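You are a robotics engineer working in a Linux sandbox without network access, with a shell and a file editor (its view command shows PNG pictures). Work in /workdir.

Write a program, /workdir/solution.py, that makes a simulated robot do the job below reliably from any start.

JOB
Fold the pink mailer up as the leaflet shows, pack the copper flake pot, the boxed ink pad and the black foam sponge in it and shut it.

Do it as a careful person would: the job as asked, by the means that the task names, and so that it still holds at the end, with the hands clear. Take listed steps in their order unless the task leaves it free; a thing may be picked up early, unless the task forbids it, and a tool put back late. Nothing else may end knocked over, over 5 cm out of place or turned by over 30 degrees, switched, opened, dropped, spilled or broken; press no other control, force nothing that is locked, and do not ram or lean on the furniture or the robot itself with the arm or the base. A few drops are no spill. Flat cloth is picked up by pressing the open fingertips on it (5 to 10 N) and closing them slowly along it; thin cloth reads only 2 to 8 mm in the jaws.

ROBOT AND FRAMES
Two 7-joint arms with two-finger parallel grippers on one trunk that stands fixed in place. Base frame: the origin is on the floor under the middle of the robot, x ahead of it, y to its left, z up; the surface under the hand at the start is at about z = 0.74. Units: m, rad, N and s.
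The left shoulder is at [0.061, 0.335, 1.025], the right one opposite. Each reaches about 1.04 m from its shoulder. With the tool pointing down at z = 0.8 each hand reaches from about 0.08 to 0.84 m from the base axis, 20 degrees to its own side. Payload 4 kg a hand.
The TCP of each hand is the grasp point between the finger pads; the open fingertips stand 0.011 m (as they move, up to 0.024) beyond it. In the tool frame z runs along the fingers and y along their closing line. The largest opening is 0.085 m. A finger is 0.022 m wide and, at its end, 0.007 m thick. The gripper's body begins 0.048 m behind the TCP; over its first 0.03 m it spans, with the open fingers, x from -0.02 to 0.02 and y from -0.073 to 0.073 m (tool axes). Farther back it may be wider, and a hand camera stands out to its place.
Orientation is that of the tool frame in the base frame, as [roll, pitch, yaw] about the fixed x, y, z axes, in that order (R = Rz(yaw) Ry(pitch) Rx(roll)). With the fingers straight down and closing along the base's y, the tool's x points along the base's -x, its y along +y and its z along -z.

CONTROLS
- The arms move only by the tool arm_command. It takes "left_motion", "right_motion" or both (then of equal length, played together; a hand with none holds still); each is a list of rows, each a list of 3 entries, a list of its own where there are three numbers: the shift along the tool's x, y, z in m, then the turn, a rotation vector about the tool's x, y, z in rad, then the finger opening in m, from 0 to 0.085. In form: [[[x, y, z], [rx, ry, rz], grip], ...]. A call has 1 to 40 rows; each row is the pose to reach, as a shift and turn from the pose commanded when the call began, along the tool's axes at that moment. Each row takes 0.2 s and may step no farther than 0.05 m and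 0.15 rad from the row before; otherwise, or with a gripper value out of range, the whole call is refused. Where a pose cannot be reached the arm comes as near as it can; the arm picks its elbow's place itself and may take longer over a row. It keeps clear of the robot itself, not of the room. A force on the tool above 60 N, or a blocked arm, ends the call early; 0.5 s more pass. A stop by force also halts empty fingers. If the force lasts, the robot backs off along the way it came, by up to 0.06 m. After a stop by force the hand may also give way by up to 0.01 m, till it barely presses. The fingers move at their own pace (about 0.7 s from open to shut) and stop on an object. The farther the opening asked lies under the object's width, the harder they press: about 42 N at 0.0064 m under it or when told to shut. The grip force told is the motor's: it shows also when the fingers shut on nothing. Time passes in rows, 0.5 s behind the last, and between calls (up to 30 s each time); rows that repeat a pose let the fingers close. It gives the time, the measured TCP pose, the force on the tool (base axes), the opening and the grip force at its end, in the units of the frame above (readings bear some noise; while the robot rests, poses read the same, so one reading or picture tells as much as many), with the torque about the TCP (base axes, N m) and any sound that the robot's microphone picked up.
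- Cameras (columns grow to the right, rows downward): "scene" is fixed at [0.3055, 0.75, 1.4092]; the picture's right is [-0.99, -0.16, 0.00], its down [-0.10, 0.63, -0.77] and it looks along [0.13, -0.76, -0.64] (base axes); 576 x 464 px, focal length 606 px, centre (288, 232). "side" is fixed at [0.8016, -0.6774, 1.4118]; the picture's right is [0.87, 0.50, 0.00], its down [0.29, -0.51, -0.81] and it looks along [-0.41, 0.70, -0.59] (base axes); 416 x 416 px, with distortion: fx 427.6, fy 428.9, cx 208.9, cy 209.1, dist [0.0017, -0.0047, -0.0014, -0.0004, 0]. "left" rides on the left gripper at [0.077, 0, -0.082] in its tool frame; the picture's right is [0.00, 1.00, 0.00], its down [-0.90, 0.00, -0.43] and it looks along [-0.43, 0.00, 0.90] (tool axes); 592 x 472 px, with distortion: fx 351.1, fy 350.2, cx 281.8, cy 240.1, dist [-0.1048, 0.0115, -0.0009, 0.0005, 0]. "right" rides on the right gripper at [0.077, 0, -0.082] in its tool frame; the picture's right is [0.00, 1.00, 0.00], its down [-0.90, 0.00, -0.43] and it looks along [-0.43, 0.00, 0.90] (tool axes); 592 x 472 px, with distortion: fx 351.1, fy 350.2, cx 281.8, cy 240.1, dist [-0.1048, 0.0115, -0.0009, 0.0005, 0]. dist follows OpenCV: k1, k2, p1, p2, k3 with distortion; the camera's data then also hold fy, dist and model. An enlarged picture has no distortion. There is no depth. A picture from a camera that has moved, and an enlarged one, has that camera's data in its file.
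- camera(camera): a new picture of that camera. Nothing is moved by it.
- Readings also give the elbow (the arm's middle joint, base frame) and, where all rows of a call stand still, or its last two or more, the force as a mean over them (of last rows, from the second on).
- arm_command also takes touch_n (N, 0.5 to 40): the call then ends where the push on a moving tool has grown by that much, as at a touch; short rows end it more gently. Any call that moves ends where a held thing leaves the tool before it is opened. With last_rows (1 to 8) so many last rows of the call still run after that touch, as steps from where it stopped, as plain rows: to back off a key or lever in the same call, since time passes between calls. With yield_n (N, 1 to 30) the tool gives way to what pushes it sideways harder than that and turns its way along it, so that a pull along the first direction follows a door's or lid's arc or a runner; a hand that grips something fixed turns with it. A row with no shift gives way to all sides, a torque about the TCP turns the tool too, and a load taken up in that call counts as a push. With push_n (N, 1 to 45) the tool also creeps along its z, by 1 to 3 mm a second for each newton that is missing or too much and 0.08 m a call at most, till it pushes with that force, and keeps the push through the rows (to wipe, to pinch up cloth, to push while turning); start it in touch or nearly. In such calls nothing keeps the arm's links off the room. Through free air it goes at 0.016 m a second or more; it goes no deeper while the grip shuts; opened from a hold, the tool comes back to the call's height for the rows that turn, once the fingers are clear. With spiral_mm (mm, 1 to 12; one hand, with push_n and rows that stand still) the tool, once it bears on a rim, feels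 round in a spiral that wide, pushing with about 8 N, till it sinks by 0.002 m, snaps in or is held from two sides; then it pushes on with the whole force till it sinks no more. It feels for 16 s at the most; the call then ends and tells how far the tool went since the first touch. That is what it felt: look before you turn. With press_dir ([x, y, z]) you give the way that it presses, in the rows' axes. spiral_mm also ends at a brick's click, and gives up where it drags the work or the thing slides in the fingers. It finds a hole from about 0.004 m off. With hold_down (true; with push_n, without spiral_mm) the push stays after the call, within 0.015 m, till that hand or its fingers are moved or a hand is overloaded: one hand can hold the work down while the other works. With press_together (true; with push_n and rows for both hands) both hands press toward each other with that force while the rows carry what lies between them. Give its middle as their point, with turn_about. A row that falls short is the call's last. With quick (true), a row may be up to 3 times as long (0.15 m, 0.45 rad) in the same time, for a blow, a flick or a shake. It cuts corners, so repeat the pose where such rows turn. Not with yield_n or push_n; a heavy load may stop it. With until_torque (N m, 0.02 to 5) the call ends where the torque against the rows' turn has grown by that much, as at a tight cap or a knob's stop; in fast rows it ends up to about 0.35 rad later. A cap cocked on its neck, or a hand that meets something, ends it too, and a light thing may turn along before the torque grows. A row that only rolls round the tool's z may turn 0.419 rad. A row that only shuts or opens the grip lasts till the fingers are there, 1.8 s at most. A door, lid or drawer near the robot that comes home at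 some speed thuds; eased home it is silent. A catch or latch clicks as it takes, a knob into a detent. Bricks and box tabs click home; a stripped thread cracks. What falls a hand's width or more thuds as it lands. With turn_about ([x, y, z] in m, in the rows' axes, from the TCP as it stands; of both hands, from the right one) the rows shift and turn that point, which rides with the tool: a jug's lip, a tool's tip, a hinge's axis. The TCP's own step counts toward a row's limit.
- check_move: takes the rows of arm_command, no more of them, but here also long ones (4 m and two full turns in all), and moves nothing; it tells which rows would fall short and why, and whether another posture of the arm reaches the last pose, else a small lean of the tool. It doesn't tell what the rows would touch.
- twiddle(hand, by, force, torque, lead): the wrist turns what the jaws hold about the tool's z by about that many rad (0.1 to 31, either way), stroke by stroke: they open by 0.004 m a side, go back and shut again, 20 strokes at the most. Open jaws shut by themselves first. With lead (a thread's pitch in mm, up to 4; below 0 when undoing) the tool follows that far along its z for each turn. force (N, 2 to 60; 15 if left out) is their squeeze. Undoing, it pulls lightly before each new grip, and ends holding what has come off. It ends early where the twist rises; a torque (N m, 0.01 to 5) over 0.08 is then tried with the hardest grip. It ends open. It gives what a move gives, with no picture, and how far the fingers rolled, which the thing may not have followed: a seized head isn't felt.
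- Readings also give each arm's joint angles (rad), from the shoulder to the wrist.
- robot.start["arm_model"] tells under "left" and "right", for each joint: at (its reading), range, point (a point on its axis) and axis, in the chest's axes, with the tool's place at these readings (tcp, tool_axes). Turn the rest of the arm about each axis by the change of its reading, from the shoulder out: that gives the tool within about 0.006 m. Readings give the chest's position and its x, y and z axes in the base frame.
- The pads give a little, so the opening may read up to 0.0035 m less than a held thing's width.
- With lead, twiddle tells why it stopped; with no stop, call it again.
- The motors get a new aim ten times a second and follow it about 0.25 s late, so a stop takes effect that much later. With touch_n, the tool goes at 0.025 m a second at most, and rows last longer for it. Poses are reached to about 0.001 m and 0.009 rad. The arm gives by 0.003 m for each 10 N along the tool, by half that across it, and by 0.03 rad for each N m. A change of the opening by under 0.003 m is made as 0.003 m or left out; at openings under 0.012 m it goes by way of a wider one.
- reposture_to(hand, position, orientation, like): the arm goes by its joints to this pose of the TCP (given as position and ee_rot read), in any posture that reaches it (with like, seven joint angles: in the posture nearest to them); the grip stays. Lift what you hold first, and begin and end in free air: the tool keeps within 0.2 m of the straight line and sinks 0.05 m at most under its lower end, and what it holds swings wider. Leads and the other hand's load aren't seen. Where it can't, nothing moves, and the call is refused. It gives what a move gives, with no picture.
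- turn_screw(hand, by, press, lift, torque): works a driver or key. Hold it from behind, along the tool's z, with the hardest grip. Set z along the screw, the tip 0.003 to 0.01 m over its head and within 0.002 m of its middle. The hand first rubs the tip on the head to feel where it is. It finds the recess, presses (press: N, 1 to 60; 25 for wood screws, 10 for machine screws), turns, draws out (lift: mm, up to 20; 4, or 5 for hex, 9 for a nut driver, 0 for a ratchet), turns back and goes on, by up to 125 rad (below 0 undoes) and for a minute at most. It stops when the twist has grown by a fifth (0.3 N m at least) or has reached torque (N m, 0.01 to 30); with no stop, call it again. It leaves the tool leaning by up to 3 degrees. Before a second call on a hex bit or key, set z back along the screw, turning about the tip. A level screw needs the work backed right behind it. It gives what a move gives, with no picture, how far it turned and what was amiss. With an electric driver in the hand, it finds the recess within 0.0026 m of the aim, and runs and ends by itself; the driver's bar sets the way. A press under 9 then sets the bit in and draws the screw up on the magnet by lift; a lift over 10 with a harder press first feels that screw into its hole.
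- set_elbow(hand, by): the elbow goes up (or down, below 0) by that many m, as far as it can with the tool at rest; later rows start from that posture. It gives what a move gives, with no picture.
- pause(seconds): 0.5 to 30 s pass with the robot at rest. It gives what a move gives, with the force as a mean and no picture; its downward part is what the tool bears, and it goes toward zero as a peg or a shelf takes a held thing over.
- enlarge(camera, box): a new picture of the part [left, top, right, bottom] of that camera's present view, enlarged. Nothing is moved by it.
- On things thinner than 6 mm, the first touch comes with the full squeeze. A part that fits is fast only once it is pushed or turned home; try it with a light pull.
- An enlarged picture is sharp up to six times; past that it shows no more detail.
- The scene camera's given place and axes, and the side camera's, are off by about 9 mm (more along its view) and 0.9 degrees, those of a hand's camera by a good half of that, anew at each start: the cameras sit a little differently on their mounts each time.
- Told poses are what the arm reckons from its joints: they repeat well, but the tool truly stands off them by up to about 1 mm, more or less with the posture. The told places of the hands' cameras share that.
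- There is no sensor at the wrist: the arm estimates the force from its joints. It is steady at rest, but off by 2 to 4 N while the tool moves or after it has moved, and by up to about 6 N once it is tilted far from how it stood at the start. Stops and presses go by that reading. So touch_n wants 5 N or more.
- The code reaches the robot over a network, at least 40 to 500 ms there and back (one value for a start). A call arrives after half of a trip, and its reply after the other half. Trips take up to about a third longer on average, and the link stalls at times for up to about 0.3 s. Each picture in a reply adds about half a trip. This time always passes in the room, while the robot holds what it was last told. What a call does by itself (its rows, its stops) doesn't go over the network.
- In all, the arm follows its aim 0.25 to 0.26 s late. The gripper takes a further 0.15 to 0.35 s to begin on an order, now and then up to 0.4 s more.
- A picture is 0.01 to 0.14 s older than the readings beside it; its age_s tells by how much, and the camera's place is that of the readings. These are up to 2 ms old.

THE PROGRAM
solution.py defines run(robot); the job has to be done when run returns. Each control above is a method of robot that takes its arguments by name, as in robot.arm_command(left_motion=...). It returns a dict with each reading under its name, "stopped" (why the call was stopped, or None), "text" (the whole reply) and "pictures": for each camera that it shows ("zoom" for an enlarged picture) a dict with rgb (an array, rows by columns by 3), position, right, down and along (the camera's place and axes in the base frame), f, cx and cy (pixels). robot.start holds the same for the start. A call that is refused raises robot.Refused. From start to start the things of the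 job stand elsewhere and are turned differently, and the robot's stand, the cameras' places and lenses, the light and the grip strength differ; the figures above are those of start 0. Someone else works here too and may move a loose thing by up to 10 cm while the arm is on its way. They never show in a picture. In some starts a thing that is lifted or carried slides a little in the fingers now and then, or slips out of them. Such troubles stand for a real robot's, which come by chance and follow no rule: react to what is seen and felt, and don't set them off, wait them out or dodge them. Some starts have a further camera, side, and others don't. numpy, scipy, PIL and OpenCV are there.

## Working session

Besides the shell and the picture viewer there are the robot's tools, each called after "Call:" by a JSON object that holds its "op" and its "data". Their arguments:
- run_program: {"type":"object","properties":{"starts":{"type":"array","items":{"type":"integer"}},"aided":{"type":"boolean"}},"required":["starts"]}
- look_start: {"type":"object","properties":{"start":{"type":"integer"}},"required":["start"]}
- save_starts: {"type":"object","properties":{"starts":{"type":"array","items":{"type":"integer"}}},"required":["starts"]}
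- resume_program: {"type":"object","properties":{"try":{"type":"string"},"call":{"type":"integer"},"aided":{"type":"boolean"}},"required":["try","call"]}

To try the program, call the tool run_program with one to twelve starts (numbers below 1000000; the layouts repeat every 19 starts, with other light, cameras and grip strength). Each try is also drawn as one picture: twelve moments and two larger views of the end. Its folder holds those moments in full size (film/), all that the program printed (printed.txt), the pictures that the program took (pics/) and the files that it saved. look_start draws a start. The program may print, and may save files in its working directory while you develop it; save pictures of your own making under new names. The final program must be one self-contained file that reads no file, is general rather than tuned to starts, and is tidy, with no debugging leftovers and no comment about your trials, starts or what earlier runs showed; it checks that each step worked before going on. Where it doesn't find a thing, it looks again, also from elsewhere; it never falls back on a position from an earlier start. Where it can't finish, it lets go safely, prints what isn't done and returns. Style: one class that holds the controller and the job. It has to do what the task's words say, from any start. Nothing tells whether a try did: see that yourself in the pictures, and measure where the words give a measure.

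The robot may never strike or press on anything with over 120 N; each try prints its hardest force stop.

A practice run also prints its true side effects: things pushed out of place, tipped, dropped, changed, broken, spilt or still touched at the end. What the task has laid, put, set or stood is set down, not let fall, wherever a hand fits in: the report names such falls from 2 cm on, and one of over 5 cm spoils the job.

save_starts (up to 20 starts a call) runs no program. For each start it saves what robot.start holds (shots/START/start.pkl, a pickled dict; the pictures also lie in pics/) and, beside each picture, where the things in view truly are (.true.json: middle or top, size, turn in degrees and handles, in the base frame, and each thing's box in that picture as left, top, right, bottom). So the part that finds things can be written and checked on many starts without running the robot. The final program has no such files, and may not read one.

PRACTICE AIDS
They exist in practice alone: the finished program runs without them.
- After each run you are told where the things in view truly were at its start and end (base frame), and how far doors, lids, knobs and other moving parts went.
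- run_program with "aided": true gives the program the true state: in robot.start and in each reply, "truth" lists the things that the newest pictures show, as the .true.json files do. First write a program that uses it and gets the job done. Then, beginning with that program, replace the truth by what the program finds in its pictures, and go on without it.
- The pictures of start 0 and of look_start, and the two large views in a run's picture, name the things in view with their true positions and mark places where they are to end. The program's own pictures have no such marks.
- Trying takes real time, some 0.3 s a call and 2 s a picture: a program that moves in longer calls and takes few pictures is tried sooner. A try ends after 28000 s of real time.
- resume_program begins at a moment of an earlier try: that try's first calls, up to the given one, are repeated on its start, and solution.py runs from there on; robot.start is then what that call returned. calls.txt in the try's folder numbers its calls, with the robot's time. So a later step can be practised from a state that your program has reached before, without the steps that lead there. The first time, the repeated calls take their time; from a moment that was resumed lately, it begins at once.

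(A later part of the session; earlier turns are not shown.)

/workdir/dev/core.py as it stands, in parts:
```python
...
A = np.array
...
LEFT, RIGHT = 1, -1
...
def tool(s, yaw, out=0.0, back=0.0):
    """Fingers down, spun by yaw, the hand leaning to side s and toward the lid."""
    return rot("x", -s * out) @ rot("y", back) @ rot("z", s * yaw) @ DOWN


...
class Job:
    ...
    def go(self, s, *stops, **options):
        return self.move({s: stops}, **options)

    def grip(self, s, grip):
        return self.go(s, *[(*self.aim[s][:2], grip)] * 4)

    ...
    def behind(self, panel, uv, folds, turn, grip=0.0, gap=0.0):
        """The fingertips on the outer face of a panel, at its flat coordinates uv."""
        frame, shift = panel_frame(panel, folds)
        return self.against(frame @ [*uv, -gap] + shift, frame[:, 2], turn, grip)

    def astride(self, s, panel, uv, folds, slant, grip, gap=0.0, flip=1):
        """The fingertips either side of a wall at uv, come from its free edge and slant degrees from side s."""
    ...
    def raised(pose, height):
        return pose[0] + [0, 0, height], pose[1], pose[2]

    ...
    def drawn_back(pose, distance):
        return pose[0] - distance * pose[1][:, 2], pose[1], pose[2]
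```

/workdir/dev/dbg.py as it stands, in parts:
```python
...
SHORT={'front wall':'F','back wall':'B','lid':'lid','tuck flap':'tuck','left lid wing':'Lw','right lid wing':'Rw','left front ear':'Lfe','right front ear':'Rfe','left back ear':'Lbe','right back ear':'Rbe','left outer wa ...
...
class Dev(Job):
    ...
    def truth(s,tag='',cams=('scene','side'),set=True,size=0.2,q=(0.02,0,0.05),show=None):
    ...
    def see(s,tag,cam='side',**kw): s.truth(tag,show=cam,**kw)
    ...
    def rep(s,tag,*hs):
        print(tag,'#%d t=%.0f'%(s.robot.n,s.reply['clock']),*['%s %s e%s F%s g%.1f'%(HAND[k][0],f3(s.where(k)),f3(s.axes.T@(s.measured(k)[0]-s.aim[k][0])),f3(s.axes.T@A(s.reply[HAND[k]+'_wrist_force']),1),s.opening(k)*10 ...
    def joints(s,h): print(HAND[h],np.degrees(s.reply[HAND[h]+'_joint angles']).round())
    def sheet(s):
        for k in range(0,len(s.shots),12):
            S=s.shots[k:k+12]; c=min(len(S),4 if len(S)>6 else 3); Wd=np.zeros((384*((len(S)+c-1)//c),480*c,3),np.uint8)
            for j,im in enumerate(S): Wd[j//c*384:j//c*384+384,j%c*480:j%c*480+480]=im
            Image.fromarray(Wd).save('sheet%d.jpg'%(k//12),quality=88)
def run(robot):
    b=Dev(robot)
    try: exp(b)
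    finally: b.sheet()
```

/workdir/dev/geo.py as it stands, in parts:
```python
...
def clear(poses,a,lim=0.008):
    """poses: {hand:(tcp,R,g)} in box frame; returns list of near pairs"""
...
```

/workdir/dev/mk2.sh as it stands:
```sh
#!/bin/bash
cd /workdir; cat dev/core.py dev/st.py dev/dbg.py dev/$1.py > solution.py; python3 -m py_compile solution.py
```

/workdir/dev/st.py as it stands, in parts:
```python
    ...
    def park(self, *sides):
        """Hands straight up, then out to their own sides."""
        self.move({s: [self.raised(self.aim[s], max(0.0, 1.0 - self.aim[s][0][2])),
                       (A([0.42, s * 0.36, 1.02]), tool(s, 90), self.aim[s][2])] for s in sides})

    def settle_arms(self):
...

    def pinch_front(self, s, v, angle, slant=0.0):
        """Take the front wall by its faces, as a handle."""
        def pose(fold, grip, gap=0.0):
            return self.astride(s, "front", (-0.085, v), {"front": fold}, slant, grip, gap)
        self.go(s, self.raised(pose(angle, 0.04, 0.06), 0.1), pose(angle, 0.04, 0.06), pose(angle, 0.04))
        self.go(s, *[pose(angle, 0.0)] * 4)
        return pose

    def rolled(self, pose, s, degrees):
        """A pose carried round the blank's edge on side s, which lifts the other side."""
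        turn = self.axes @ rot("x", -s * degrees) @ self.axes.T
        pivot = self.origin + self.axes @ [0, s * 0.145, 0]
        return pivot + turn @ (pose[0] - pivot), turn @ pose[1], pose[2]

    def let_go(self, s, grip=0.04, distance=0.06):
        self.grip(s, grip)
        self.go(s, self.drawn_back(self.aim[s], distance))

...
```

```bash
cd /workdir; cat >> dev/st.py <<'EOF'

    def hold_front(self, s, fold=85):
        """Pinch the front wall from side s and stand it nearly upright."""
        pose = self.pinch_front(s, s * 0.045, self.folds["front"], 35)
        self.go(s, pose(fold, 0.0))
        self.folds["front"] = fold
        return pose

    def fold_ears(self, s, to=150):
        turn = tool(s, 0, out=50)
        for wall, end in (("front", -1), ("back", 1)):
            ear = (wall + " ear", s)
            def pose(fold, gap=0.0):
                return self.behind(ear, (end * 0.088, s * 0.125), {wall: self.folds[wall], ear: fold}, turn, gap=gap)
            ready = pose(0, 0.015)
            self.go(s, self.drawn_back(ready, 0.09), ready)
            self.go(s, *[pose(a) for a in np.linspace(0, to, 11)], step=0.02); self.rep(wall); self.see(wall,cam='scene',set=False,size=0.15)
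            self.go(s, pose(120), pose(90), self.drawn_back(pose(80), 0.09), step=0.02)
EOF
cat > dev/x1.py <<'EOF'
def exp(b):
    b.truth('start'); 
    pose=b.hold_front(RIGHT); b.rep('hold')
    b.origin=A([0.45,0,0.74]); b.axes=np.eye(3); b.go(RIGHT,pose(85,0.0),step=0.02); b.truth('moved',set=False); b.joints(RIGHT)
    b.fold_ears(LEFT); b.joints(LEFT); b.park(LEFT); b.see('L',cam='scene',set=False,size=0.15)
    b.let_go(RIGHT); b.park(RIGHT); b.truth('free')
    pose=b.hold_front(LEFT); b.fold_ears(RIGHT); b.see('R',cam='scene',set=False,size=0.15)
EOF
dev/mk2.sh x1
```

```text
(no output)
```

Call:
{"op": "resume_program", "data": {"try": "027_start8", "call": 59, "aided": true}}

```text
start 8: the program crashed; ended at 115 s after 2 calls; force stops 0; side effects: none; picture: runs/028_start8/film.png
truly, at the start (base frame, m): pink mailer middle [0.376, 0.015, 0.741], turned -89.0 degrees; copper flake pot middle [0.301, 0.36, 0.756], turned 168.0 degrees; pink mailer inside top [0.38, 0.015, 0.743], turned -89.0 degrees; boxed ink pad middle [0.312, -0.302, 0.751], turned -135.0 degrees; black foam sponge middle [0.442, -0.252, 0.749]; pink mailer right inner wall middle [0.381, -0.179, 0.741], turned to 0.0 degrees (shut 90.0, open 0.0); pink mailer right back ear middle [0.466, -0.098, 0.741], turned to 0.0 degrees (shut 90.0, open 0.0); pink mailer right wall top middle [0.38, -0.145, 0.741], turned to 0.0 degrees (shut 90.0, open 0.0); pink mailer right lid wing middle [0.554, -0.086, 0.741], turned to 0.0 degrees (shut 90.0, open 0.0); pink mailer right outer wall middle [0.379, -0.11, 0.741], turned to -0.0 degrees (shut 90.0, open 0.0); pink mailer left back ear middle [0.46, 0.132, 0.741], turned to 0.0 degrees (shut 90.0, open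 0.0); pink mailer left wall top middle [0.372, 0.175, 0.741], turned to 0.0 degrees (shut 90.0, open 0.0); pink mailer left outer wall middle [0.373, 0.14, 0.741], turned to -0.0 degrees (shut 90.0, open 0.0); pink mailer left inner wall middle [0.371, 0.209, 0.741], turned to 0.0 degrees (shut 90.0, open 0.0); pink mailer right front ear middle [0.292, -0.102, 0.741], turned to -0.0 degrees (shut 90.0, open 0.0); pink mailer left lid wing middle [0.548, 0.125, 0.741], turned to 0.0 degrees (shut 90.0, open 0.0)
truly, at the end (base frame, m): pink mailer middle [0.386, 0.011, 0.742], turned -88.0 degrees; copper flake pot middle [0.301, 0.36, 0.756], turned 168.0 degrees; pink mailer inside top [0.39, 0.011, 0.743], turned -88.0 degrees; boxed ink pad middle [0.312, -0.302, 0.751], turned -135.0 degrees; black foam sponge middle [0.442, -0.252, 0.749]; pink mailer left lid wing middle [0.48, 0.119, 0.852], turned to 0.6 degrees (shut 90.0, open 0.0); pink mailer left inner wall middle [0.38, 0.205, 0.743], turned to 1.1 degrees (shut 90.0, open 0.0); pink mailer right lid wing middle [0.487, -0.091, 0.852], turned to 0.0 degrees (shut 90.0, open 0.0); pink mailer right inner wall middle [0.392, -0.183, 0.743], turned to 0.0 degrees (shut 90.0, open 0.0); pink mailer left wall top middle [0.381, 0.171, 0.742], turned to 1.0 degrees (shut 90.0, open 0.0); pink mailer left back ear middle [0.45, 0.128, 0.77], turned to -1.2 degrees (shut 90.0, open 0.0); pink mailer right wall top middle [0.391, -0.149, 0.742], turned to 0.2 degrees (shut 90.0, open 0.0); pink mailer left front ear middle [0.317, 0.124, 0.77], turned to -1.0 degrees (shut 90.0, open 0.0); pink mailer left outer wall middle [0.382, 0.136, 0.742], turned to -0.0 degrees (shut 90.0, open 0.0); pink mailer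 right back ear middle [0.457, -0.102, 0.77], turned to 0.1 degrees (shut 90.0, open 0.0); pink mailer tuck flap middle [0.512, 0.015, 0.93], turned to 0.0 degrees (shut 90.0, open 0.0)
truly, parts that move: pink mailer right inner wall turns from 90 (shut) to 0 (open) degrees: 0 at the start, 0 to 0 on the way, 0 at the end; pink mailer right back ear turns from 90 (shut) to 0 (open) degrees: 0 at the start, -0.5 to 1.1 on the way, 0.1 at the end; pink mailer right wall top turns from 90 (shut) to 0 (open) degrees: 0 at the start, 0 to 0.2 on the way, 0.2 at the end; pink mailer right lid wing turns from 90 (shut) to 0 (open) degrees: 0 at the start, 0 to 0 on the way, 0 at the end; pink mailer right outer wall turns from 90 (shut) to 0 (open) degrees: -0 at the start, -0 to 0.8 on the way, 0.7 at the end; pink mailer left back ear turns from 90 (shut) to 0 (open) degrees: 0 at the start, -1.2 to 1.2 on the way, -1.2 at the end; pink mailer left wall top turns from 90 (shut) to 0 (open) degrees: 0 at the start, 0 to 9 on the way, 1 at the end; pink mailer left outer wall turns from 90 (shut) to 0 (open) degrees: -0 at the start, -0 to 2.5 on the way, -0 at the end
  #2 start Lbe=-1 Lfe=-1 Li=1 Lt=1 ([0.386, 0.011, 0.742], 2.0, 0)
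Traceback (most recent call last):
  File "solution.py", line 342, in run
    try: exp(b)
         ~~~^^^
  File "solution.py", line 346, in exp
    pose=b.hold_front(RIGHT); b.rep('hold')
  File "solution.py", line 273, in hold_front
    pose = self.pinch_front(s, s * 0.045, self.folds["front"], 35)
                                          ~~~~~~~~~~^^^^^^^^^
KeyError: 'front'
```

```bash
cd /workdir; sed -i "s/    b.truth('start'); $/    b.folds={'front':75,'back':75}; b.truth('start')/" dev/x1.py; head -3 dev/x1.py; dev/mk2.sh x1
```

```text
def exp(b):
    b.folds={'front':75,'back':75}; b.truth('start')
    pose=b.hold_front(RIGHT); b.rep('hold')
```

Call:
{"op": "resume_program", "data": {"try": "027_start8", "call": 59, "aided": true}}

```text
start 8: the program ran to its end; ended at 181 s after 42 calls; force stops 0; side effects: none; picture: runs/029_start8/film.png
truly, at the start (base frame, m): pink mailer middle [0.376, 0.015, 0.741], turned -89.0 degrees; copper flake pot middle [0.301, 0.36, 0.756], turned 168.0 degrees; pink mailer inside top [0.38, 0.015, 0.743], turned -89.0 degrees; boxed ink pad middle [0.312, -0.302, 0.751], turned -135.0 degrees; black foam sponge middle [0.442, -0.252, 0.749]; pink mailer right inner wall middle [0.381, -0.179, 0.741], turned to 0.0 degrees (shut 90.0, open 0.0); pink mailer right back ear middle [0.466, -0.098, 0.741], turned to 0.0 degrees (shut 90.0, open 0.0); pink mailer right wall top middle [0.38, -0.145, 0.741], turned to 0.0 degrees (shut 90.0, open 0.0); pink mailer right lid wing middle [0.554, -0.086, 0.741], turned to 0.0 degrees (shut 90.0, open 0.0); pink mailer right outer wall middle [0.379, -0.11, 0.741], turned to -0.0 degrees (shut 90.0, open 0.0); pink mailer left back ear middle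 [0.46, 0.132, 0.741], turned to 0.0 degrees (shut 90.0, open 0.0); pink mailer left wall top middle [0.372, 0.175, 0.741], turned to 0.0 degrees (shut 90.0, open 0.0); pink mailer left outer wall middle [0.373, 0.14, 0.741], turned to -0.0 degrees (shut 90.0, open 0.0); pink mailer left inner wall middle [0.371, 0.209, 0.741], turned to 0.0 degrees (shut 90.0, open 0.0); pink mailer right front ear middle [0.292, -0.102, 0.741], turned to -0.0 degrees (shut 90.0, open 0.0); pink mailer left lid wing middle [0.548, 0.125, 0.741], turned to 0.0 degrees (shut 90.0, open 0.0)
truly, at the end (base frame, m): pink mailer middle [0.382, 0.008, 0.742], turned -75.0 degrees; copper flake pot middle [0.301, 0.36, 0.756], turned 168.0 degrees; pink mailer inside top [0.386, 0.009, 0.743], turned -75.0 degrees; boxed ink pad middle [0.312, -0.302, 0.751], turned -135.0 degrees; black foam sponge middle [0.442, -0.252, 0.749]; pink mailer left lid wing middle [0.451, 0.136, 0.851], turned to 0.8 degrees (shut 90.0, open 0.0); pink mailer left front ear middle [0.282, 0.1, 0.767], turned to -1.5 degrees (shut 90.0, open 0.0); pink mailer left wall top middle [0.34, 0.163, 0.742], turned to 0.9 degrees (shut 90.0, open 0.0); pink mailer left back ear middle [0.418, 0.137, 0.769], turned to -1.2 degrees (shut 90.0, open 0.0); pink mailer left inner wall middle [0.331, 0.196, 0.743], turned to 1.0 degrees (shut 90.0, open 0.0); pink mailer left outer wall middle [0.349, 0.129, 0.741], turned to -0.0 degrees (shut 90.0, open 0.0); pink mailer lid middle [0.479, 0.035, 0.851], turned to -0.1 degrees (shut 90.0, open 0.0); pink mailer tuck flap middle [0.509, 0.043, 0.928], turned to 0.0 degrees (shut 90.0, open 0.0); pink mailer front wall middle [0.312, -0.011, 0.768], turned to 58.9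 degrees (shut 90.0, open 0.0); pink mailer right lid wing middle [0.507, -0.067, 0.851], turned to 0.0 degrees (shut 90.0, open 0.0); pink mailer back wall middle [0.448, 0.026, 0.771], turned to 68.1 degrees (shut 90.0, open 0.0)
truly, parts that move: pink mailer right inner wall turns from 90 (shut) to 0 (open) degrees: 0 at the start, 0 to 0 on the way, -0 at the end; pink mailer right back ear turns from 90 (shut) to 0 (open) degrees: 0 at the start, 0 to 0.1 on the way, 0.1 at the end; pink mailer right wall top turns from 90 (shut) to 0 (open) degrees: 0 at the start, 0 to 0.2 on the way, 0.2 at the end; pink mailer right lid wing turns from 90 (shut) to 0 (open) degrees: 0 at the start, 0 to 0 on the way, 0 at the end; pink mailer right outer wall turns from 90 (shut) to 0 (open) degrees: -0 at the start, -0 to 1 on the way, 0.2 at the end; pink mailer left back ear turns from 90 (shut) to 0 (open) degrees: 0 at the start, -1.2 to 0 on the way, -1.2 at the end; pink mailer left wall top turns from 90 (shut) to 0 (open) degrees: 0 at the start, 0 to 1 on the way, 0.9 at the end; pink mailer left outer wall turns from 90 (shut) to 0 (open) degrees: -0 at the start, -0 to 0.2 on the way, -0 at the end
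0.409, 0.019, 0.741], 3.0, 0)
back #16 t=145 l [47.0 65.7 41.6] e[0.9 0.9 0.4] F[1.2 0.0 0.1] g0.0 r [-58.3 -44.8 30.1] e[0.6 0.2 0.1] F[-0.1 0.3 1.0] g0.0
  #18 back B=68 F=59 Lbe=-1 Lw=1 Rfe=-1 ([0.382, 0.008, 0.742], 15.0, 0)
left [-54.  77. -79. 107.  35.  43. 154.]
  #22 L B=68 F=59 Lfe=-2 Rfe=-1 ([0.382, 0.008, 0.742], 15.0, 0)
   >> 25 right hand out of reach, approached as far as the arm can: row 9 (row 9: joint 6, 7 at its end (1 is at the shoulder); short by 0.02 m and 0.052 rad)
  #27 free F=59 Li=1 Lw=1 Rfe=-1 ([0.382, 0.008, 0.742], 15.0, 0)
   >> 28 left hand out of reach, approached as far as the arm can: row 7 (row 7: joint 4 at its end (1 is at the shoulder); short by 0.028 m and 0.07 rad)
   >> 29 left hand out of reach, approached as far as the arm can: row 1 (row 1: joint 4 at its end (1 is at the shoulder); short by 0.032 m and 0.035 rad)
   >> 30 left hand out of reach, approached as far as the arm can: row 1 (row 1: joint 4 at its end (1 is at the shoulder); short by 0.03 m and 0.052 rad)
   >> 31 right hand out of reach, approached as far as the arm can: row 1 (row 1: joint 6, 7 at its end (1 is at the shoulder); short by 0.007 m and 0.087 rad)
   >> 32 right hand out of reach, approached as far as the arm can: row 1 (row 1: joint 6, 7 at its end (1 is at the shoulder); short by 0.01 m and 0.087 rad)
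front #32 t=173 l [-27.8 146.8 185.1] e[-0.1 0.0 -0.1] F[0.7 0.0 1.2] g0.0 r [-40.9 -222.1 244.1] e[0.0 0.0 0.0] F[-0.2 1.4 1.2] g0.0
  #34 front B=68 F=59 Lbe=-1 Lfe=-2 Li=1 Lt=1 Lw=1 ([0.382, 0.008, 0.742], 15.0, 0)
   >> 35 right hand out of reach, approached as far as the arm can: row 1 (row 1: joint 6, 7 at its end (1 is at the shoulder); short by 0.01 m and 0.087 rad)
   >> 36 right hand out of reach, approached as far as the arm can: row 1 (row 1: joint 6, 7 at its end (1 is at the shoulder); short by 0.011 m and 0.087 rad)
   >> 37 right hand out of reach, approached as far as the arm can: row 1 (row 1: joint 6, 7 at its end (1 is at the shoulder); short by 0.013 m and 0.087 rad)
back #37 t=177 l [-27.8 146.8 185.1] e[-0.1 0.0 -0.1] F[0.8 -0.2 1.2] g0.0 r [-42.5 -219.5 242.0] e[0.0 0.0 0.0] F[-0.6 1.1 0.3] g0.0
  #39 back B=68 F=59 Lbe=-1 Lfe=-2 Li=1 Lt=1 Lw=1 ([0.382, 0.008, 0.742], 15.0, 0)
   >> 40 right hand out of reach, approached as far as the arm can: row 1 (row 1: joint 6, 7 at its end (1 is at the shoulder); short by 0.011 m and 0.087 rad)
  #42 R B=68 F=59 Lbe=-1 Lfe=-2 Li=1 Lt=1 Lw=1 ([0.382, 0.008, 0.742], 15.0, 0)
```

```bash
cd /workdir; head -20 runs/029_start8/printed.txt | cut -c1-250
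```

```text
  #2 start Lbe=-1 Lfe=-1 Li=1 Lt=1 ([0.386, 0.011, 0.742], 2.0, 0)
   >> 3 right hand out of reach, approached as far as the arm can: row 10 (row 10: joint 4 at its end (1 is at the shoulder); short by 0.033 m and 0.0 rad)
   >> 4 right hand out of reach, approached as far as the arm can: row 1 (row 1: joint 4 at its end (1 is at the shoulder); short by 0.03 m and 0.0 rad)
hold #5 t=121 l [45.1 347.3 257.3] e[0.1 0.1 -0.1] F[1.9 -1.6 0.0] g40.1 r [-58.4 -44.7 29.7] e[0.6 0.2 -0.3] F[-0.1 -0.4 1.5] g0.0
  #8 moved B=65 F=59 Lfe=-1 Rfe=-1 ([0.409, 0.019, 0.741], 3.0, 0)
right [-24.  62. -62. 129. -74. -19. 155.]
front #10 t=134 l [-49.9 65.7 41.5] e[0.9 1.1 -0.3] F[1.0 -0.3 1.0] g0.0 r [-58.2 -44.9 30.1] e[0.7 0.1 0.1] F[0.1 0.2 0.7] g0.0
  #13 front B=65 F=59 Lfe=-2 Li=1 Lt=1 Rfe=-1 ([0.409, 0.019, 0.741], 3.0, 0)
back #16 t=145 l [47.0 65.7 41.6] e[0.9 0.9 0.4] F[1.2 0.0 0.1] g0.0 r [-58.3 -44.8 30.1] e[0.6 0.2 0.1] F[-0.1 0.3 1.0] g0.0
  #18 back B=68 F=59 Lbe=-1 Lw=1 Rfe=-1 ([0.382, 0.008, 0.742], 15.0, 0)
left [-54.  77. -79. 107.  35.  43. 154.]
  #22 L B=68 F=59 Lfe=-2 Rfe=-1 ([0.382, 0.008, 0.742], 15.0, 0)
   >> 25 right hand out of reach, approached as far as the arm can: row 9 (row 9: joint 6, 7 at its end (1 is at the shoulder); short by 0.02 m and 0.052 rad)
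  #27 free F=59 Li=1 Lw=1 Rfe=-1 ([0.382, 0.008, 0.742], 15.0, 0)
   >> 28 left hand out of reach, approached as far as the arm can: row 7 (row 7: joint 4 at its end (1 is at the shoulder); short by 0.028 m and 0.07 rad)
   >> 29 left hand out of reach, approached as far as the arm can: row 1 (row 1: joint 4 at its end (1 is at the shoulder); short by 0.032 m and 0.035 rad)
   >> 30 left hand out of reach, approached as far as the arm can: row 1 (row 1: joint 4 at its end (1 is at the shoulder); short by 0.03 m and 0.052 rad)
   >> 31 right hand out of reach, approached as far as the arm can: row 1 (row 1: joint 6, 7 at its end (1 is at the shoulder); short by 0.007 m and 0.087 rad)
   >> 32 right hand out of reach, approached as far as the arm can: row 1 (row 1: joint 6, 7 at its end (1 is at the shoulder); short by 0.01 m and 0.087 rad)
front #32 t=173 l [-27.8 146.8 185.1] e[-0.1 0.0 -0.1] F[0.7 0.0 1.2] g0.0 r [-40.9 -222.1 244.1] e[0.0 0.0 0.0] F[-0.2 1.4 1.2] g0.0
```

View /workdir/runs/029_start8/sheet0.jpg

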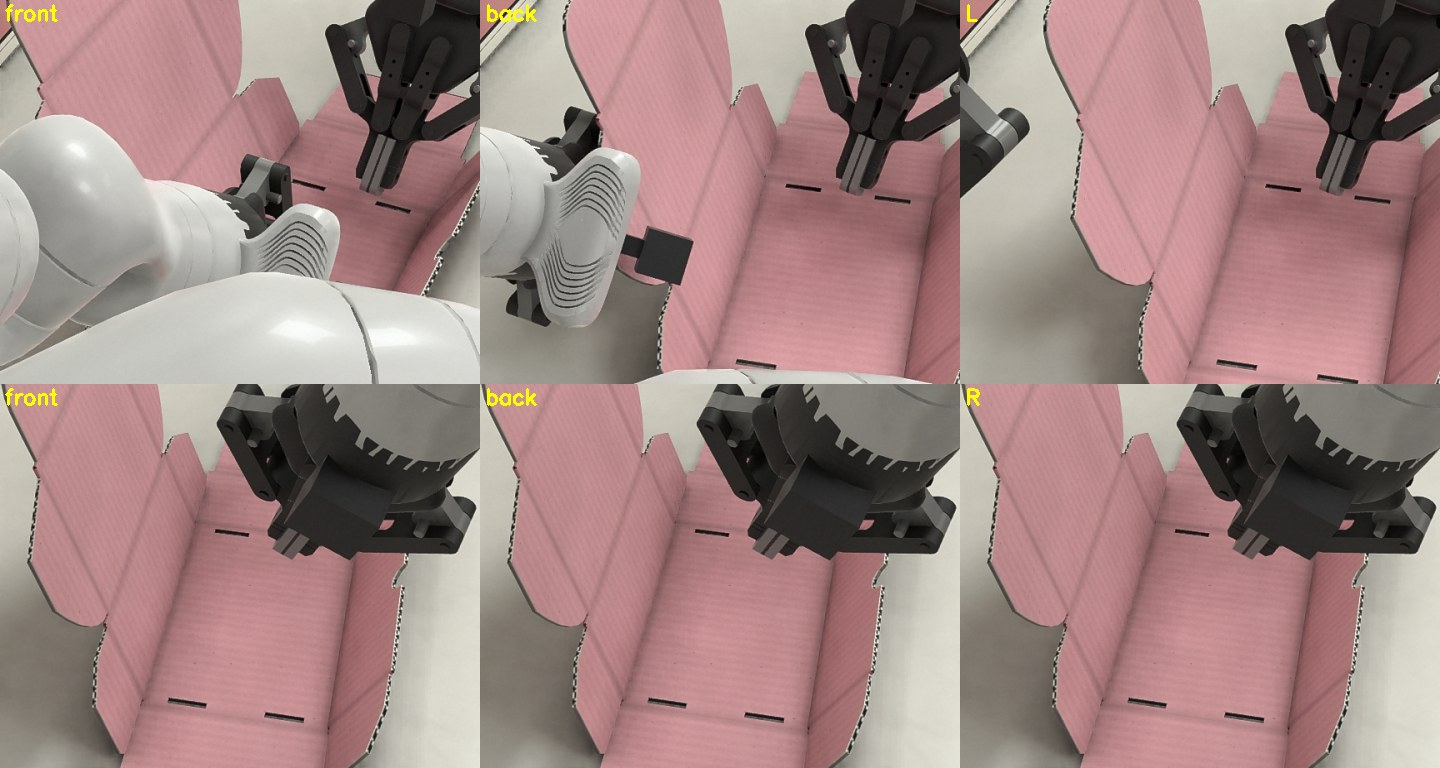

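```bash
cd /workdir; cat > dev/mock.py <<'EOF'
"""kinematic stand-in for the robot: reach checks only"""
import sys; sys.path[:0]=['/workdir','/workdir/dev']
import numpy as np, geo
from scipy.spatial.transform import Rotation as Rot
A=np.array; np.set_printoptions(suppress=True,linewidth=170)
class Refused(Exception): pass
class Mock:
    Refused=Refused
    def __init__(s,q=None,verbose=True):
        s.q={h:A(geo.AM[h]['at'],float) for h in('left','right')} if q is None else {h:A(v,float) for h,v in q.items()}
        s.aim={h:geo.fk(h,s.q[h])[:2] for h in s.q}; s.g={h:0.085 for h in s.q}; s.t=0; s.n=0; s.bad=0; s.verbose=verbose; s.log=[]; s.start=s.read()
    def read(s,text=''):
        r={'text':text,'stopped':None,'clock':s.t,'pictures':{}}
        for h in s.q:
            p,R=s.aim[h]; r.update({h+'_position':p.tolist(),h+'_ee_rot':Rot.from_matrix(R).as_euler('xyz').tolist(),h+'_opening':max(s.g[h],0.002),h+'_wrist_force':[0,0,50.],h+'_joint angles':s.q[h].tolist(),h+'_ft_torque':[0,0,0]})
        return r
    def arm_command(s,left_motion=None,right_motion=None,**kw):
        s.n+=1; out=[]
        for h,m in(('left',left_motion),('right',right_motion)):
            if not m: continue
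            p0,R0=s.aim[h]; worst=0; Q=[]
            for d,w,g in m:
                p=p0+R0@A(d); R=R0@Rot.from_rotvec(w).as_matrix(); s.q[h],e=geo.ik(h,s.q[h],p,R,8); worst=max(worst,e); Q.append(s.q[h]); s.g[h]=g
                s.log.append((s.n,h,p,R,g))
            s.aim[h]=(p,R); Q=np.degrees(Q); mar=np.minimum(Q-np.degrees(geo.LIM[:,0]),np.degrees(geo.LIM[:,1])-Q).min(0)
            s.bad+=worst>0.003
            if s.verbose or worst>0.003: out.append('%s %s near:J%d %.0f |J6|min %.0f%s'%(h[0],Q[-1].round().astype(int),mar.argmin()+1,mar.min(),np.abs(Q[:,5]).min(),' SHORT %.3f'%worst if worst>0.003 else ''))
        s.t+=0.2*len(left_motion or right_motion)+0.7
        if out and s.verbose is not None:
            f=sys._getframe(1)
            while f.f_code.co_name in('move','go','grip','g'): f=f.f_back
            print(s.n,f.f_code.co_name,*out)
        return s.read()
    def reposture_to(s,hand,position,orientation,like):
        R=Rot.from_euler('xyz',orientation).as_matrix(); s.q[hand],e=geo.ik(hand,like,A(position),R,40,null=0); s.aim[hand]=(A(position),R); s.t+=3
        if s.verbose: print('reposture',hand,np.degrees(s.q[hand]).round(),round(e,3))
        return s.read()
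    def pause(s,seconds): return s.read()
def job(x=0.48,y=0.0,heading=0,verbose=True):
    import solution as sol
    class J(sol.Job):
        def see(s,*a,**k): pass
        truth=rep=joints=see
    m=Mock(verbose=verbose); j=J(m); j.origin=A([x,y,0.74]); j.axes=geo.rz(heading); j.folds={'front':75,'back':69}
    return j,m,sol
EOF
cat > tmp/m1.py <<'EOF'
import sys; sys.path[:0]=['/workdir/dev']; from mock import *
print(np.degrees(geo.LIM).round().tolist())
j,m,sol=job(0.48); j.settle_arms()
j.hold_front(-1); j.fold_ears(1); j.park(1); j.let_go(-1); j.park(-1); j.hold_front(1); j.fold_ears(-1)
EOF
python3 tmp/m1.py
```

```text
[[-175.0, 175.0], [-126.0, 126.0], [-175.0, 175.0], [2.0, 145.0], [-175.0, 175.0], [-117.0, 117.0], [-175.0, 175.0]]
1 settle_arms l [-41  12 -44  96   8  76 175] near:J7 0 |J6|min 76 SHORT 0.004
reposture left [-4.  8.  1. 97. -0. 75. 95.] 0.0
2 settle_arms r [-60  25 -80  96  25  80 158] near:J7 17 |J6|min 77
reposture right [-4.  8.  1. 97. -0. 75. 95.] 0.0
3 pinch_front r [  43   45   35  135 -113   56  175] near:J7 0 |J6|min 19 SHORT 0.061
4 pinch_front r [  57   55   58  136 -110   74  174] near:J7 0 |J6|min 63 SHORT 0.020
5 hold_front r [ 54  55  58 127 -97  76 159] near:J7 9 |J6|min 75
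6 fold_ears l [-50  77 -65 126  50  18 143] near:J7 0 |J6|min 18
7 fold_ears l [-41  83 -73 116  62  25 127] near:J4 22 |J6|min 22
8 fold_ears l [-57  87 -89 113  53  49 138] near:J4 30 |J6|min 29
9 fold_ears l [-41  98 -89  90  59  55 145] near:J7 26 |J6|min 52
10 fold_ears l [-39  93 -86 102  65  44 130] near:J2 28 |J6|min 44
11 fold_ears l [-51  91 -95 101  55  58 139] near:J2 32 |J6|min 45
12 park l [-60  29 -82 100  29  77  63] near:J7 37 |J6|min 61
13 let_go r [ 55  55  59 127 -97  76 159] near:J7 16 |J6|min 76
14 let_go r [ 53  47  64 128 -87  77 157] near:J7 17 |J6|min 77
15 park r [ 56  23  84 103 -24  76 124] near:J4 18 |J6|min 74
16 pinch_front l [-16  51 -45 124  35   1  44] near:J4 20 |J6|min 1
17 pinch_front l [-16  51 -46 124  35   1  44] near:J4 21 |J6|min 1
18 hold_front l [-16  51 -46 124  35   1  44] near:J4 21 |J6|min 1
19 fold_ears r [-50  77 -65 126  50  18 143] near:J7 0 |J6|min 18 SHORT 0.035
20 fold_ears r [-41  83 -73 116  62  25 127] near:J4 22 |J6|min 22
21 fold_ears r [-57  87 -89 113  53  49 138] near:J4 30 |J6|min 29
22 fold_ears r [-41  98 -89  90  59  55 145] near:J7 26 |J6|min 52
23 fold_ears r [-39  93 -86 102  65  44 130] near:J2 28 |J6|min 44
24 fold_ears r [-51  91 -95 101  55  58 139] near:J2 32 |J6|min 45
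```

```bash
cd /workdir; python3 - <<'EOF'
import re
s=open('dev/st.py').read()
s=s[:s.index('    def hold_front')]
s+='''    def hold_front(self, s, fold=85):
        """Pinch the front wall from side s and stand it nearly upright."""
        pose = self.pinch_front(s, s * 0.06, self.folds["front"], 10)
        self.go(s, pose(fold, 0.0))
        self.folds["front"] = fold
        return pose

    def fold_ears(self, s, to=150):
        for wall, end, lean in (("front", -1, 15), ("back", 1, 0)):
            ear, turn = (wall + " ear", s), tool(s, 20, out=48, back=lean)
            def pose(fold, gap=0.0):
                return self.behind(ear, (end * 0.088, s * 0.125), {wall: self.folds[wall], ear: fold}, turn, gap=gap)
            ready = pose(0, 0.02)
            self.go(s, self.drawn_back(ready, 0.07), ready)
            self.go(s, *[pose(a) for a in np.linspace(0, to, 11)], step=0.02); self.rep(wall); self.joints(s); self.see(wall,cam='scene',set=False,size=0.15)
            self.go(s, pose(120), pose(90), self.drawn_back(pose(80), 0.07), step=0.02)
'''
open('dev/st.py','w').write(s)
d=open('dev/dbg.py').read()
d=d.replace("            return r\n        return g","            if 'out of reach' in r['text'] and k=='arm_command': print(np.degrees(r['left_joint angles']).round(),np.degrees(r['right_joint angles']).round()); raise SystemExit\n            return r\n        return g")
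d=d.replace("    finally: b.sheet()","    except SystemExit: print('ABORT')\n    finally: b.sheet()")
open('dev/dbg.py','w').write(d)
EOF
dev/mk2.sh x1; cat > tmp/m1.py <<'EOF'
import sys; sys.path[:0]=['/workdir/dev']; from mock import *
from geo import clear
j,m,sol=job(0.49); j.settle_arms()
j.hold_front(-1); j.fold_ears(1); j.park(1); j.let_go(-1); j.park(-1); j.folds['front']=72; j.hold_front(1)
j.origin=np.zeros(3); hp=j.astride(-1,'front',(-0.085,-0.06),{'front':85},10,0.003)
for wall,end,lean,k in(('front',-1,15,'Lfe'),('back',1,0,'Lbe')):
  for a in (0,45,90,120,150):
    ear=(wall+' ear',1); p=j.behind(ear,(end*.088,.125),{'front':85,'back':69,ear:a},sol.tool(1,20,out=48,back=lean))
    print(wall,a,clear({'left':p,'right':hp},{'F':85,'B':69,'Lfe':80,k:a},0.012))
EOF
python3 tmp/m1.py
```

```text
1 settle_arms l [-41  12 -44  96   8  76 175] near:J7 0 |J6|min 76 SHORT 0.004
reposture left [-4.  8.  1. 97. -0. 75. 95.] 0.0
2 settle_arms r [-60  25 -80  96  25  80 158] near:J7 17 |J6|min 77
reposture right [-4.  8.  1. 97. -0. 75. 95.] 0.0
3 pinch_front r [ 36  34  -1 124  18   5  37] near:J4 21 |J6|min 5
4 pinch_front r [ 36  33  -1 124  18   5  37] near:J4 21 |J6|min 5
5 hold_front r [ 18  37 -19 114  16  22  44] near:J4 26 |J6|min 14
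6 fold_ears l [-41  73 -60 109  17  39 153] near:J7 12 |J6|min 39
7 fold_ears l [-34  84 -73  97  35  47 132] near:J7 25 |J6|min 41
8 fold_ears l [-43  84 -81  91  35  64 135] near:J7 40 |J6|min 50
9 fold_ears l [-39  90 -80  87  47  49 132] near:J2 36 |J6|min 49
10 fold_ears l [-36  85 -78 100  53  38 117] near:J2 37 |J6|min 38
11 fold_ears l [-48  84 -86 100  47  51 124] near:J2 40 |J6|min 38
12 park l [-59  27 -79 100  27  76  65] near:J6 41 |J6|min 53
13 let_go r [ 18  37 -19 114  16  22  44] near:J4 31 |J6|min 22
14 let_go r [ 13  30 -24 113  13  31  47] near:J4 32 |J6|min 26
15 park r [-23  10 -21 101   4  70  91] near:J4 35 |J6|min 37
16 pinch_front l [ 23  36 -21 126  94  15 -38] near:J4 18 |J6|min 15
17 pinch_front l [ 23  36 -21 126  93  15 -37] near:J4 19 |J6|min 15
18 hold_front l [  2  45 -44 113  51  31  12] near:J4 23 |J6|min 17
front 0 l:fing+-Lfe -1 l:fing--Lfe -1 r:fing+-F -0 r:fing--F 0 r:link-F 3 r:link-Rfe 6 | hands 138
front 45 l:fing+-Lfe 5 l:fing--Lfe -1 r:fing+-F -0 r:fing--F 0 r:link-F 3 r:link-Rfe 6 | hands 141
front 90 l:fing+-Lfe 4 l:fing--Lfe 0 r:fing+-F -0 r:fing--F 0 r:link-F 3 r:link-Rfe 6 | hands 121
front 120 l:fing+-Lfe 2 l:fing--Lfe 0 r:fing+-F -0 r:fing--F 0 r:link-F 3 r:link-Rfe 6 | hands 108
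front 150 l:fing+-Lfe 0 l:fing--Lfe -0 r:fing+-F -0 r:fing--F 0 r:link-F 3 r:link-Rfe 6 | hands 91
back 0 l:fing+-Lbe -1 l:fing--Lbe -1 l:link-Lw 9 r:fing+-F -0 r:fing--F 0 r:link-F 3 r:link-Rfe 6 | hands 176
back 45 l:fing+-Lbe 2 l:fing--Lbe 0 r:fing+-F -0 r:fing--F 0 r:link-F 3 r:link-Rfe 6 | hands 166
back 90 l:fing+-Lbe 3 l:fing--Lbe 0 r:fing+-F -0 r:fing--F 0 r:link-F 3 r:link-Rfe 6 | hands 136
back 120 l:fing+-Lbe 3 l:fing--Lbe -0 r:fing+-F -0 r:fing--F 0 r:link-F 3 r:link-Rfe 6 | hands 118
back 150 l:fing+-Lbe 2 l:fing--Lbe -0 l:body-Lw 10 r:fing+-F -0 r:fing--F 0 r:link-F 3 r:link-Rfe 6 | hands 107
```

```bash
cd /workdir; python3 - <<'EOF'
s=open('dev/st.py').read()
a=s.index('    def pinch_front'); b=s.index('    def rolled')
s=s[:a]+'''    def pinch_front(self, s, v=0.06, slant=10.0, fold=85.0):
        """Take the front wall by its faces, as a handle; that stands it up and draws the base along."""
        def pose(grip=0.0, gap=0.0):
            return self.astride(s, "front", (-0.085, s * v), {"front": fold}, slant, grip, gap)
        lean = np.cos(np.radians(self.folds["front"])) - np.cos(np.radians(fold))
        self.origin = self.origin - 0.045 * lean * self.axes[:, 0]
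        self.go(s, self.raised(pose(0.05, 0.05), 0.06), pose(0.05, 0.05), pose(0.05))
        self.grip(s, 0.0)
        return pose

'''+s[b:]
a=s.index('    def hold_front'); b=s.index('    def fold_ears')
s=s[:a]+'''    def hold_front(self, s):
        pose = self.pinch_front(s)
        self.origin, self.axes = A([0.49, 0.0, 0.74]), np.eye(3)
        self.go(s, pose(), step=0.02)

'''+s[b:]
s=s.replace('{wall: self.folds[wall], ear: fold}','{"front": 85, "back": self.folds["back"], ear: fold}')
open('dev/st.py','w').write(s)
EOF
cat > dev/x1.py <<'EOF'
def exp(b):
    b.folds={'front':75,'back':69}; b.truth('start'); b.settle_arms()
    pose=b.pinch_front(RIGHT,0.04,0,88); b.rep('hold'); b.joints(RIGHT)
    b.origin=A([0.49,0,0.74]); b.axes=np.eye(3); b.go(RIGHT,pose(),step=0.02); b.truth('moved',set=False)
    b.let_go(RIGHT); b.park(RIGHT); b.truth('free'); b.folds['front']=75
    b.hold_front(RIGHT); b.joints(RIGHT); b.truth('held',set=False)
    b.fold_ears(LEFT); b.park(LEFT); b.see('L',cam='scene',set=False,size=0.15)
    b.let_go(RIGHT); b.park(RIGHT); b.truth('free')
    b.hold_front(LEFT); b.joints(LEFT); b.fold_ears(RIGHT); b.see('R',cam='scene',set=False,size=0.15)
EOF
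dev/mk2.sh x1
```

```text
(no output)
```

Call:
{"op": "resume_program", "data": {"try": "027_start8", "call": 59, "aided": true}}

```text
start 8: the program ran to its end; ended at 214 s after 55 calls; force stops 0; side effects: order box front is still touched; picture: runs/030_start8/film.png
truly, at the start (base frame, m): pink mailer middle [0.376, 0.015, 0.741], turned -89.0 degrees; copper flake pot middle [0.301, 0.36, 0.756], turned 168.0 degrees; pink mailer inside top [0.38, 0.015, 0.743], turned -89.0 degrees; boxed ink pad middle [0.312, -0.302, 0.751], turned -135.0 degrees; black foam sponge middle [0.442, -0.252, 0.749]; pink mailer right inner wall middle [0.381, -0.179, 0.741], turned to 0.0 degrees (shut 90.0, open 0.0); pink mailer right back ear middle [0.466, -0.098, 0.741], turned to 0.0 degrees (shut 90.0, open 0.0); pink mailer right wall top middle [0.38, -0.145, 0.741], turned to 0.0 degrees (shut 90.0, open 0.0); pink mailer right lid wing middle [0.554, -0.086, 0.741], turned to 0.0 degrees (shut 90.0, open 0.0); pink mailer right outer wall middle [0.379, -0.11, 0.741], turned to -0.0 degrees (shut 90.0, open 0.0); pink mailer left back ear middle [0.46, 0.132, 0.741], turned to 0.0 degrees (shut 90.0, open 0.0); pink mailer left wall top middle [0.372, 0.175, 0.741], turned to 0.0 degrees (shut 90.0, open 0.0); pink mailer left outer wall middle [0.373, 0.14, 0.741], turned to -0.0 degrees (shut 90.0, open 0.0); pink mailer left inner wall middle [0.371, 0.209, 0.741], turned to 0.0 degrees (shut 90.0, open 0.0); pink mailer right front ear middle [0.292, -0.102, 0.741], turned to -0.0 degrees (shut 90.0, open 0.0); pink mailer left lid wing middle [0.548, 0.125, 0.741], turned to 0.0 degrees (shut 90.0, open 0.0)
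truly, at the end (base frame, m): pink mailer middle [0.49, 0.001, 0.743], turned -90.0 degrees; copper flake pot middle [0.301, 0.36, 0.756], turned 168.0 degrees; pink mailer inside top [0.494, 0.001, 0.745], turned -90.0 degrees; black foam sponge middle [0.439, -0.256, 0.749]; pink mailer left front ear middle [0.455, 0.095, 0.777], turned to 82.0 degrees (shut 90.0, open 0.0); pink mailer front wall middle [0.431, 0.001, 0.776], turned to 83.0 degrees (shut 90.0, open 0.0); pink mailer left outer wall middle [0.49, 0.126, 0.744], turned to 0.7 degrees (shut 90.0, open 0.0); pink mailer right back ear middle [0.545, -0.094, 0.78], turned to 76.0 degrees (shut 90.0, open 0.0); pink mailer right lid wing middle [0.616, -0.104, 0.837], turned to 0.0 degrees (shut 90.0, open 0.0); pink mailer right inner wall middle [0.49, -0.193, 0.744], turned to -0.0 degrees (shut 90.0, open 0.0); pink mailer right wall top middle [0.49, -0.158, 0.744], turned to 0.2 degrees (shut 90.0, open 0.0); pink mailer left back ear middle [0.544, 0.098, 0.78], turned to 75.1 degrees (shut 90.0, open 0.0); pink mailer left wall top middle [0.49, 0.161, 0.744], turned to 0.8 degrees (shut 90.0, open 0.0); pink mailer right outer wall middle [0.49, -0.124, 0.743], turned to 0.2 degrees (shut 90.0, open 0.0); pink mailer right front ear middle [0.455, -0.093, 0.777], turned to 79.0 degrees (shut 90.0, open 0.0); pink mailer back wall middle [0.565, 0.002, 0.767], turned to 56.1 degrees (shut 90.0, open 0.0)
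truly, parts that move: pink mailer right inner wall turns from 90 (shut) to 0 (open) degrees: 0 at the start, 0 to 0 on the way, -0 at the end; pink mailer right back ear turns from 90 (shut) to 0 (open) degrees: 0 at the start, 0 to 142.3 on the way, 76 at the end; pink mailer right wall top turns from 90 (shut) to 0 (open) degrees: 0 at the start, 0 to 0.2 on the way, 0.2 at the end; pink mailer right lid wing turns from 90 (shut) to 0 (open) degrees: 0 at the start, 0 to 0 on the way, 0 at the end; pink mailer right outer wall turns from 90 (shut) to 0 (open) degrees: -0 at the start, -0 to 0.7 on the way, 0.2 at the end; pink mailer left back ear turns from 90 (shut) to 0 (open) degrees: 0 at the start, -1.2 to 141.4 on the way, 75.1 at the end; pink mailer left wall top turns from 90 (shut) to 0 (open) degrees: 0 at the start, 0 to 1 on the way, 0.8 at the end; pink mailer left outer wall turns from 90 (shut) to 0 (open) degrees: -0 at the start, -0 to 0.8 on the way, 0.7 at the end
  #2 start Lbe=-1 Lfe=-1 Li=1 Lt=1 ([0.386, 0.011, 0.742], 2.0, 0)
hold #8 t=127 l [56.3 347.9 287.2] e[0.1 0.3 -0.4] F[0.6 -1.4 -0.8] g40.1 r [-56.7 -40.2 27.5] e[0.7 -0.2 0.8] F[-0.5 2.6 1.7] g2.9
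right [ 40.  35. -14. 116.  19.  30.  24.]
  #11 moved B=64 F=87 Lfe=-1 Rfe=-1 lid=-1 ([0.49, 0.0, 0.743], 0.0, 1)
  #16 free Lfe=-1 Li=1 Lt=1 Rfe=-1 ([0.49, 0.0, 0.741], 0.0, 0)
right [ 22.  37. -14. 114.   7.  21.  51.]
  #21 held B=63 F=84 Lfe=-1 Rfe=-1 lid=-1 ([0.49, -0.001, 0.743], 0.0, 1)
front #23 t=157 l [-32.9 65.1 35.2] e[0.2 0.3 0.0] F[1.3 -0.2 -0.4] g0.0 r [-59.3 -60.0 29.7] e[-0.3 -0.0 -0.1] F[-3.2 -0.2 -0.3] g2.9
left [-30.  73. -59.  98.  11.  41. 152.]
  #26 front B=63 F=84 Lbe=-1 Lfe=146 Li=1 Lt=1 Rfe=-1 ([0.489, -0.001, 0.743], 0.0, 1)
back #29 t=166 l [46.4 65.0 41.7] e[-0.2 -0.1 0.1] F[-0.1 0.8 0.5] g0.0 r [-58.6 -60.1 30.2] e[0.3 -0.0 0.3] F[-1.4 0.9 1.4] g3.1
left [-31.  70. -58.  99.  11.  27. 151.]
  #31 back B=59 F=84 Lbe=140 Li=1 Lt=1 Rfe=-1 lid=-1 ([0.491, -0.001, 0.743], 0.0, 1)
  #35 L B=57 F=84 Lbe=75 Lfe=82 Rfe=-1 lid=-1 ([0.49, -0.001, 0.743], 0.0, 1)
  #40 free Lbe=75 Lfe=82 Li=1 Lt=1 Rfe=-1 ([0.49, -0.001, 0.741], 0.0, 0)
left [ 12.  39. -28. 113.  30.  24.  31.]
front #45 t=201 l [-59.2 60.3 30.2] e[-0.3 0.2 0.4] F[0.2 0.0 1.9] g2.9 r [-33.2 -65.0 35.0] e[-0.2 -0.2 -0.2] F[1.0 -1.5 2.2] g0.0
right [-30.  73. -59.  98.  12.  41. 152.]
  #47 front B=58 F=83 Lbe=75 Lfe=82 Lt=1 Rfe=147 ([0.49, 0.001, 0.743], 0.0, 2)
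back #50 t=209 l [-58.7 60.3 30.5] e[0.2 0.2 0.6] F[1.7 -0.5 1.7] g3.1 r [50.0 -64.4 41.9] e[-1.0 0.4 -0.2] F[-0.6 -1.0 -0.3] g0.0
right [-30.  71. -58.  98.  12.  28. 151.]
  #52 back B=58 F=83 Lbe=75 Lfe=82 Lo=1 Rbe=141 Rfe=79 lid=-1 ([0.491, 0.002, 0.743], 1.0, 2)
  #55 R F=83 Lbe=75 Lfe=82 Lt=1 Rbe=76 Rfe=79 ([0.49, 0.001, 0.743], 0.0, 2)
```

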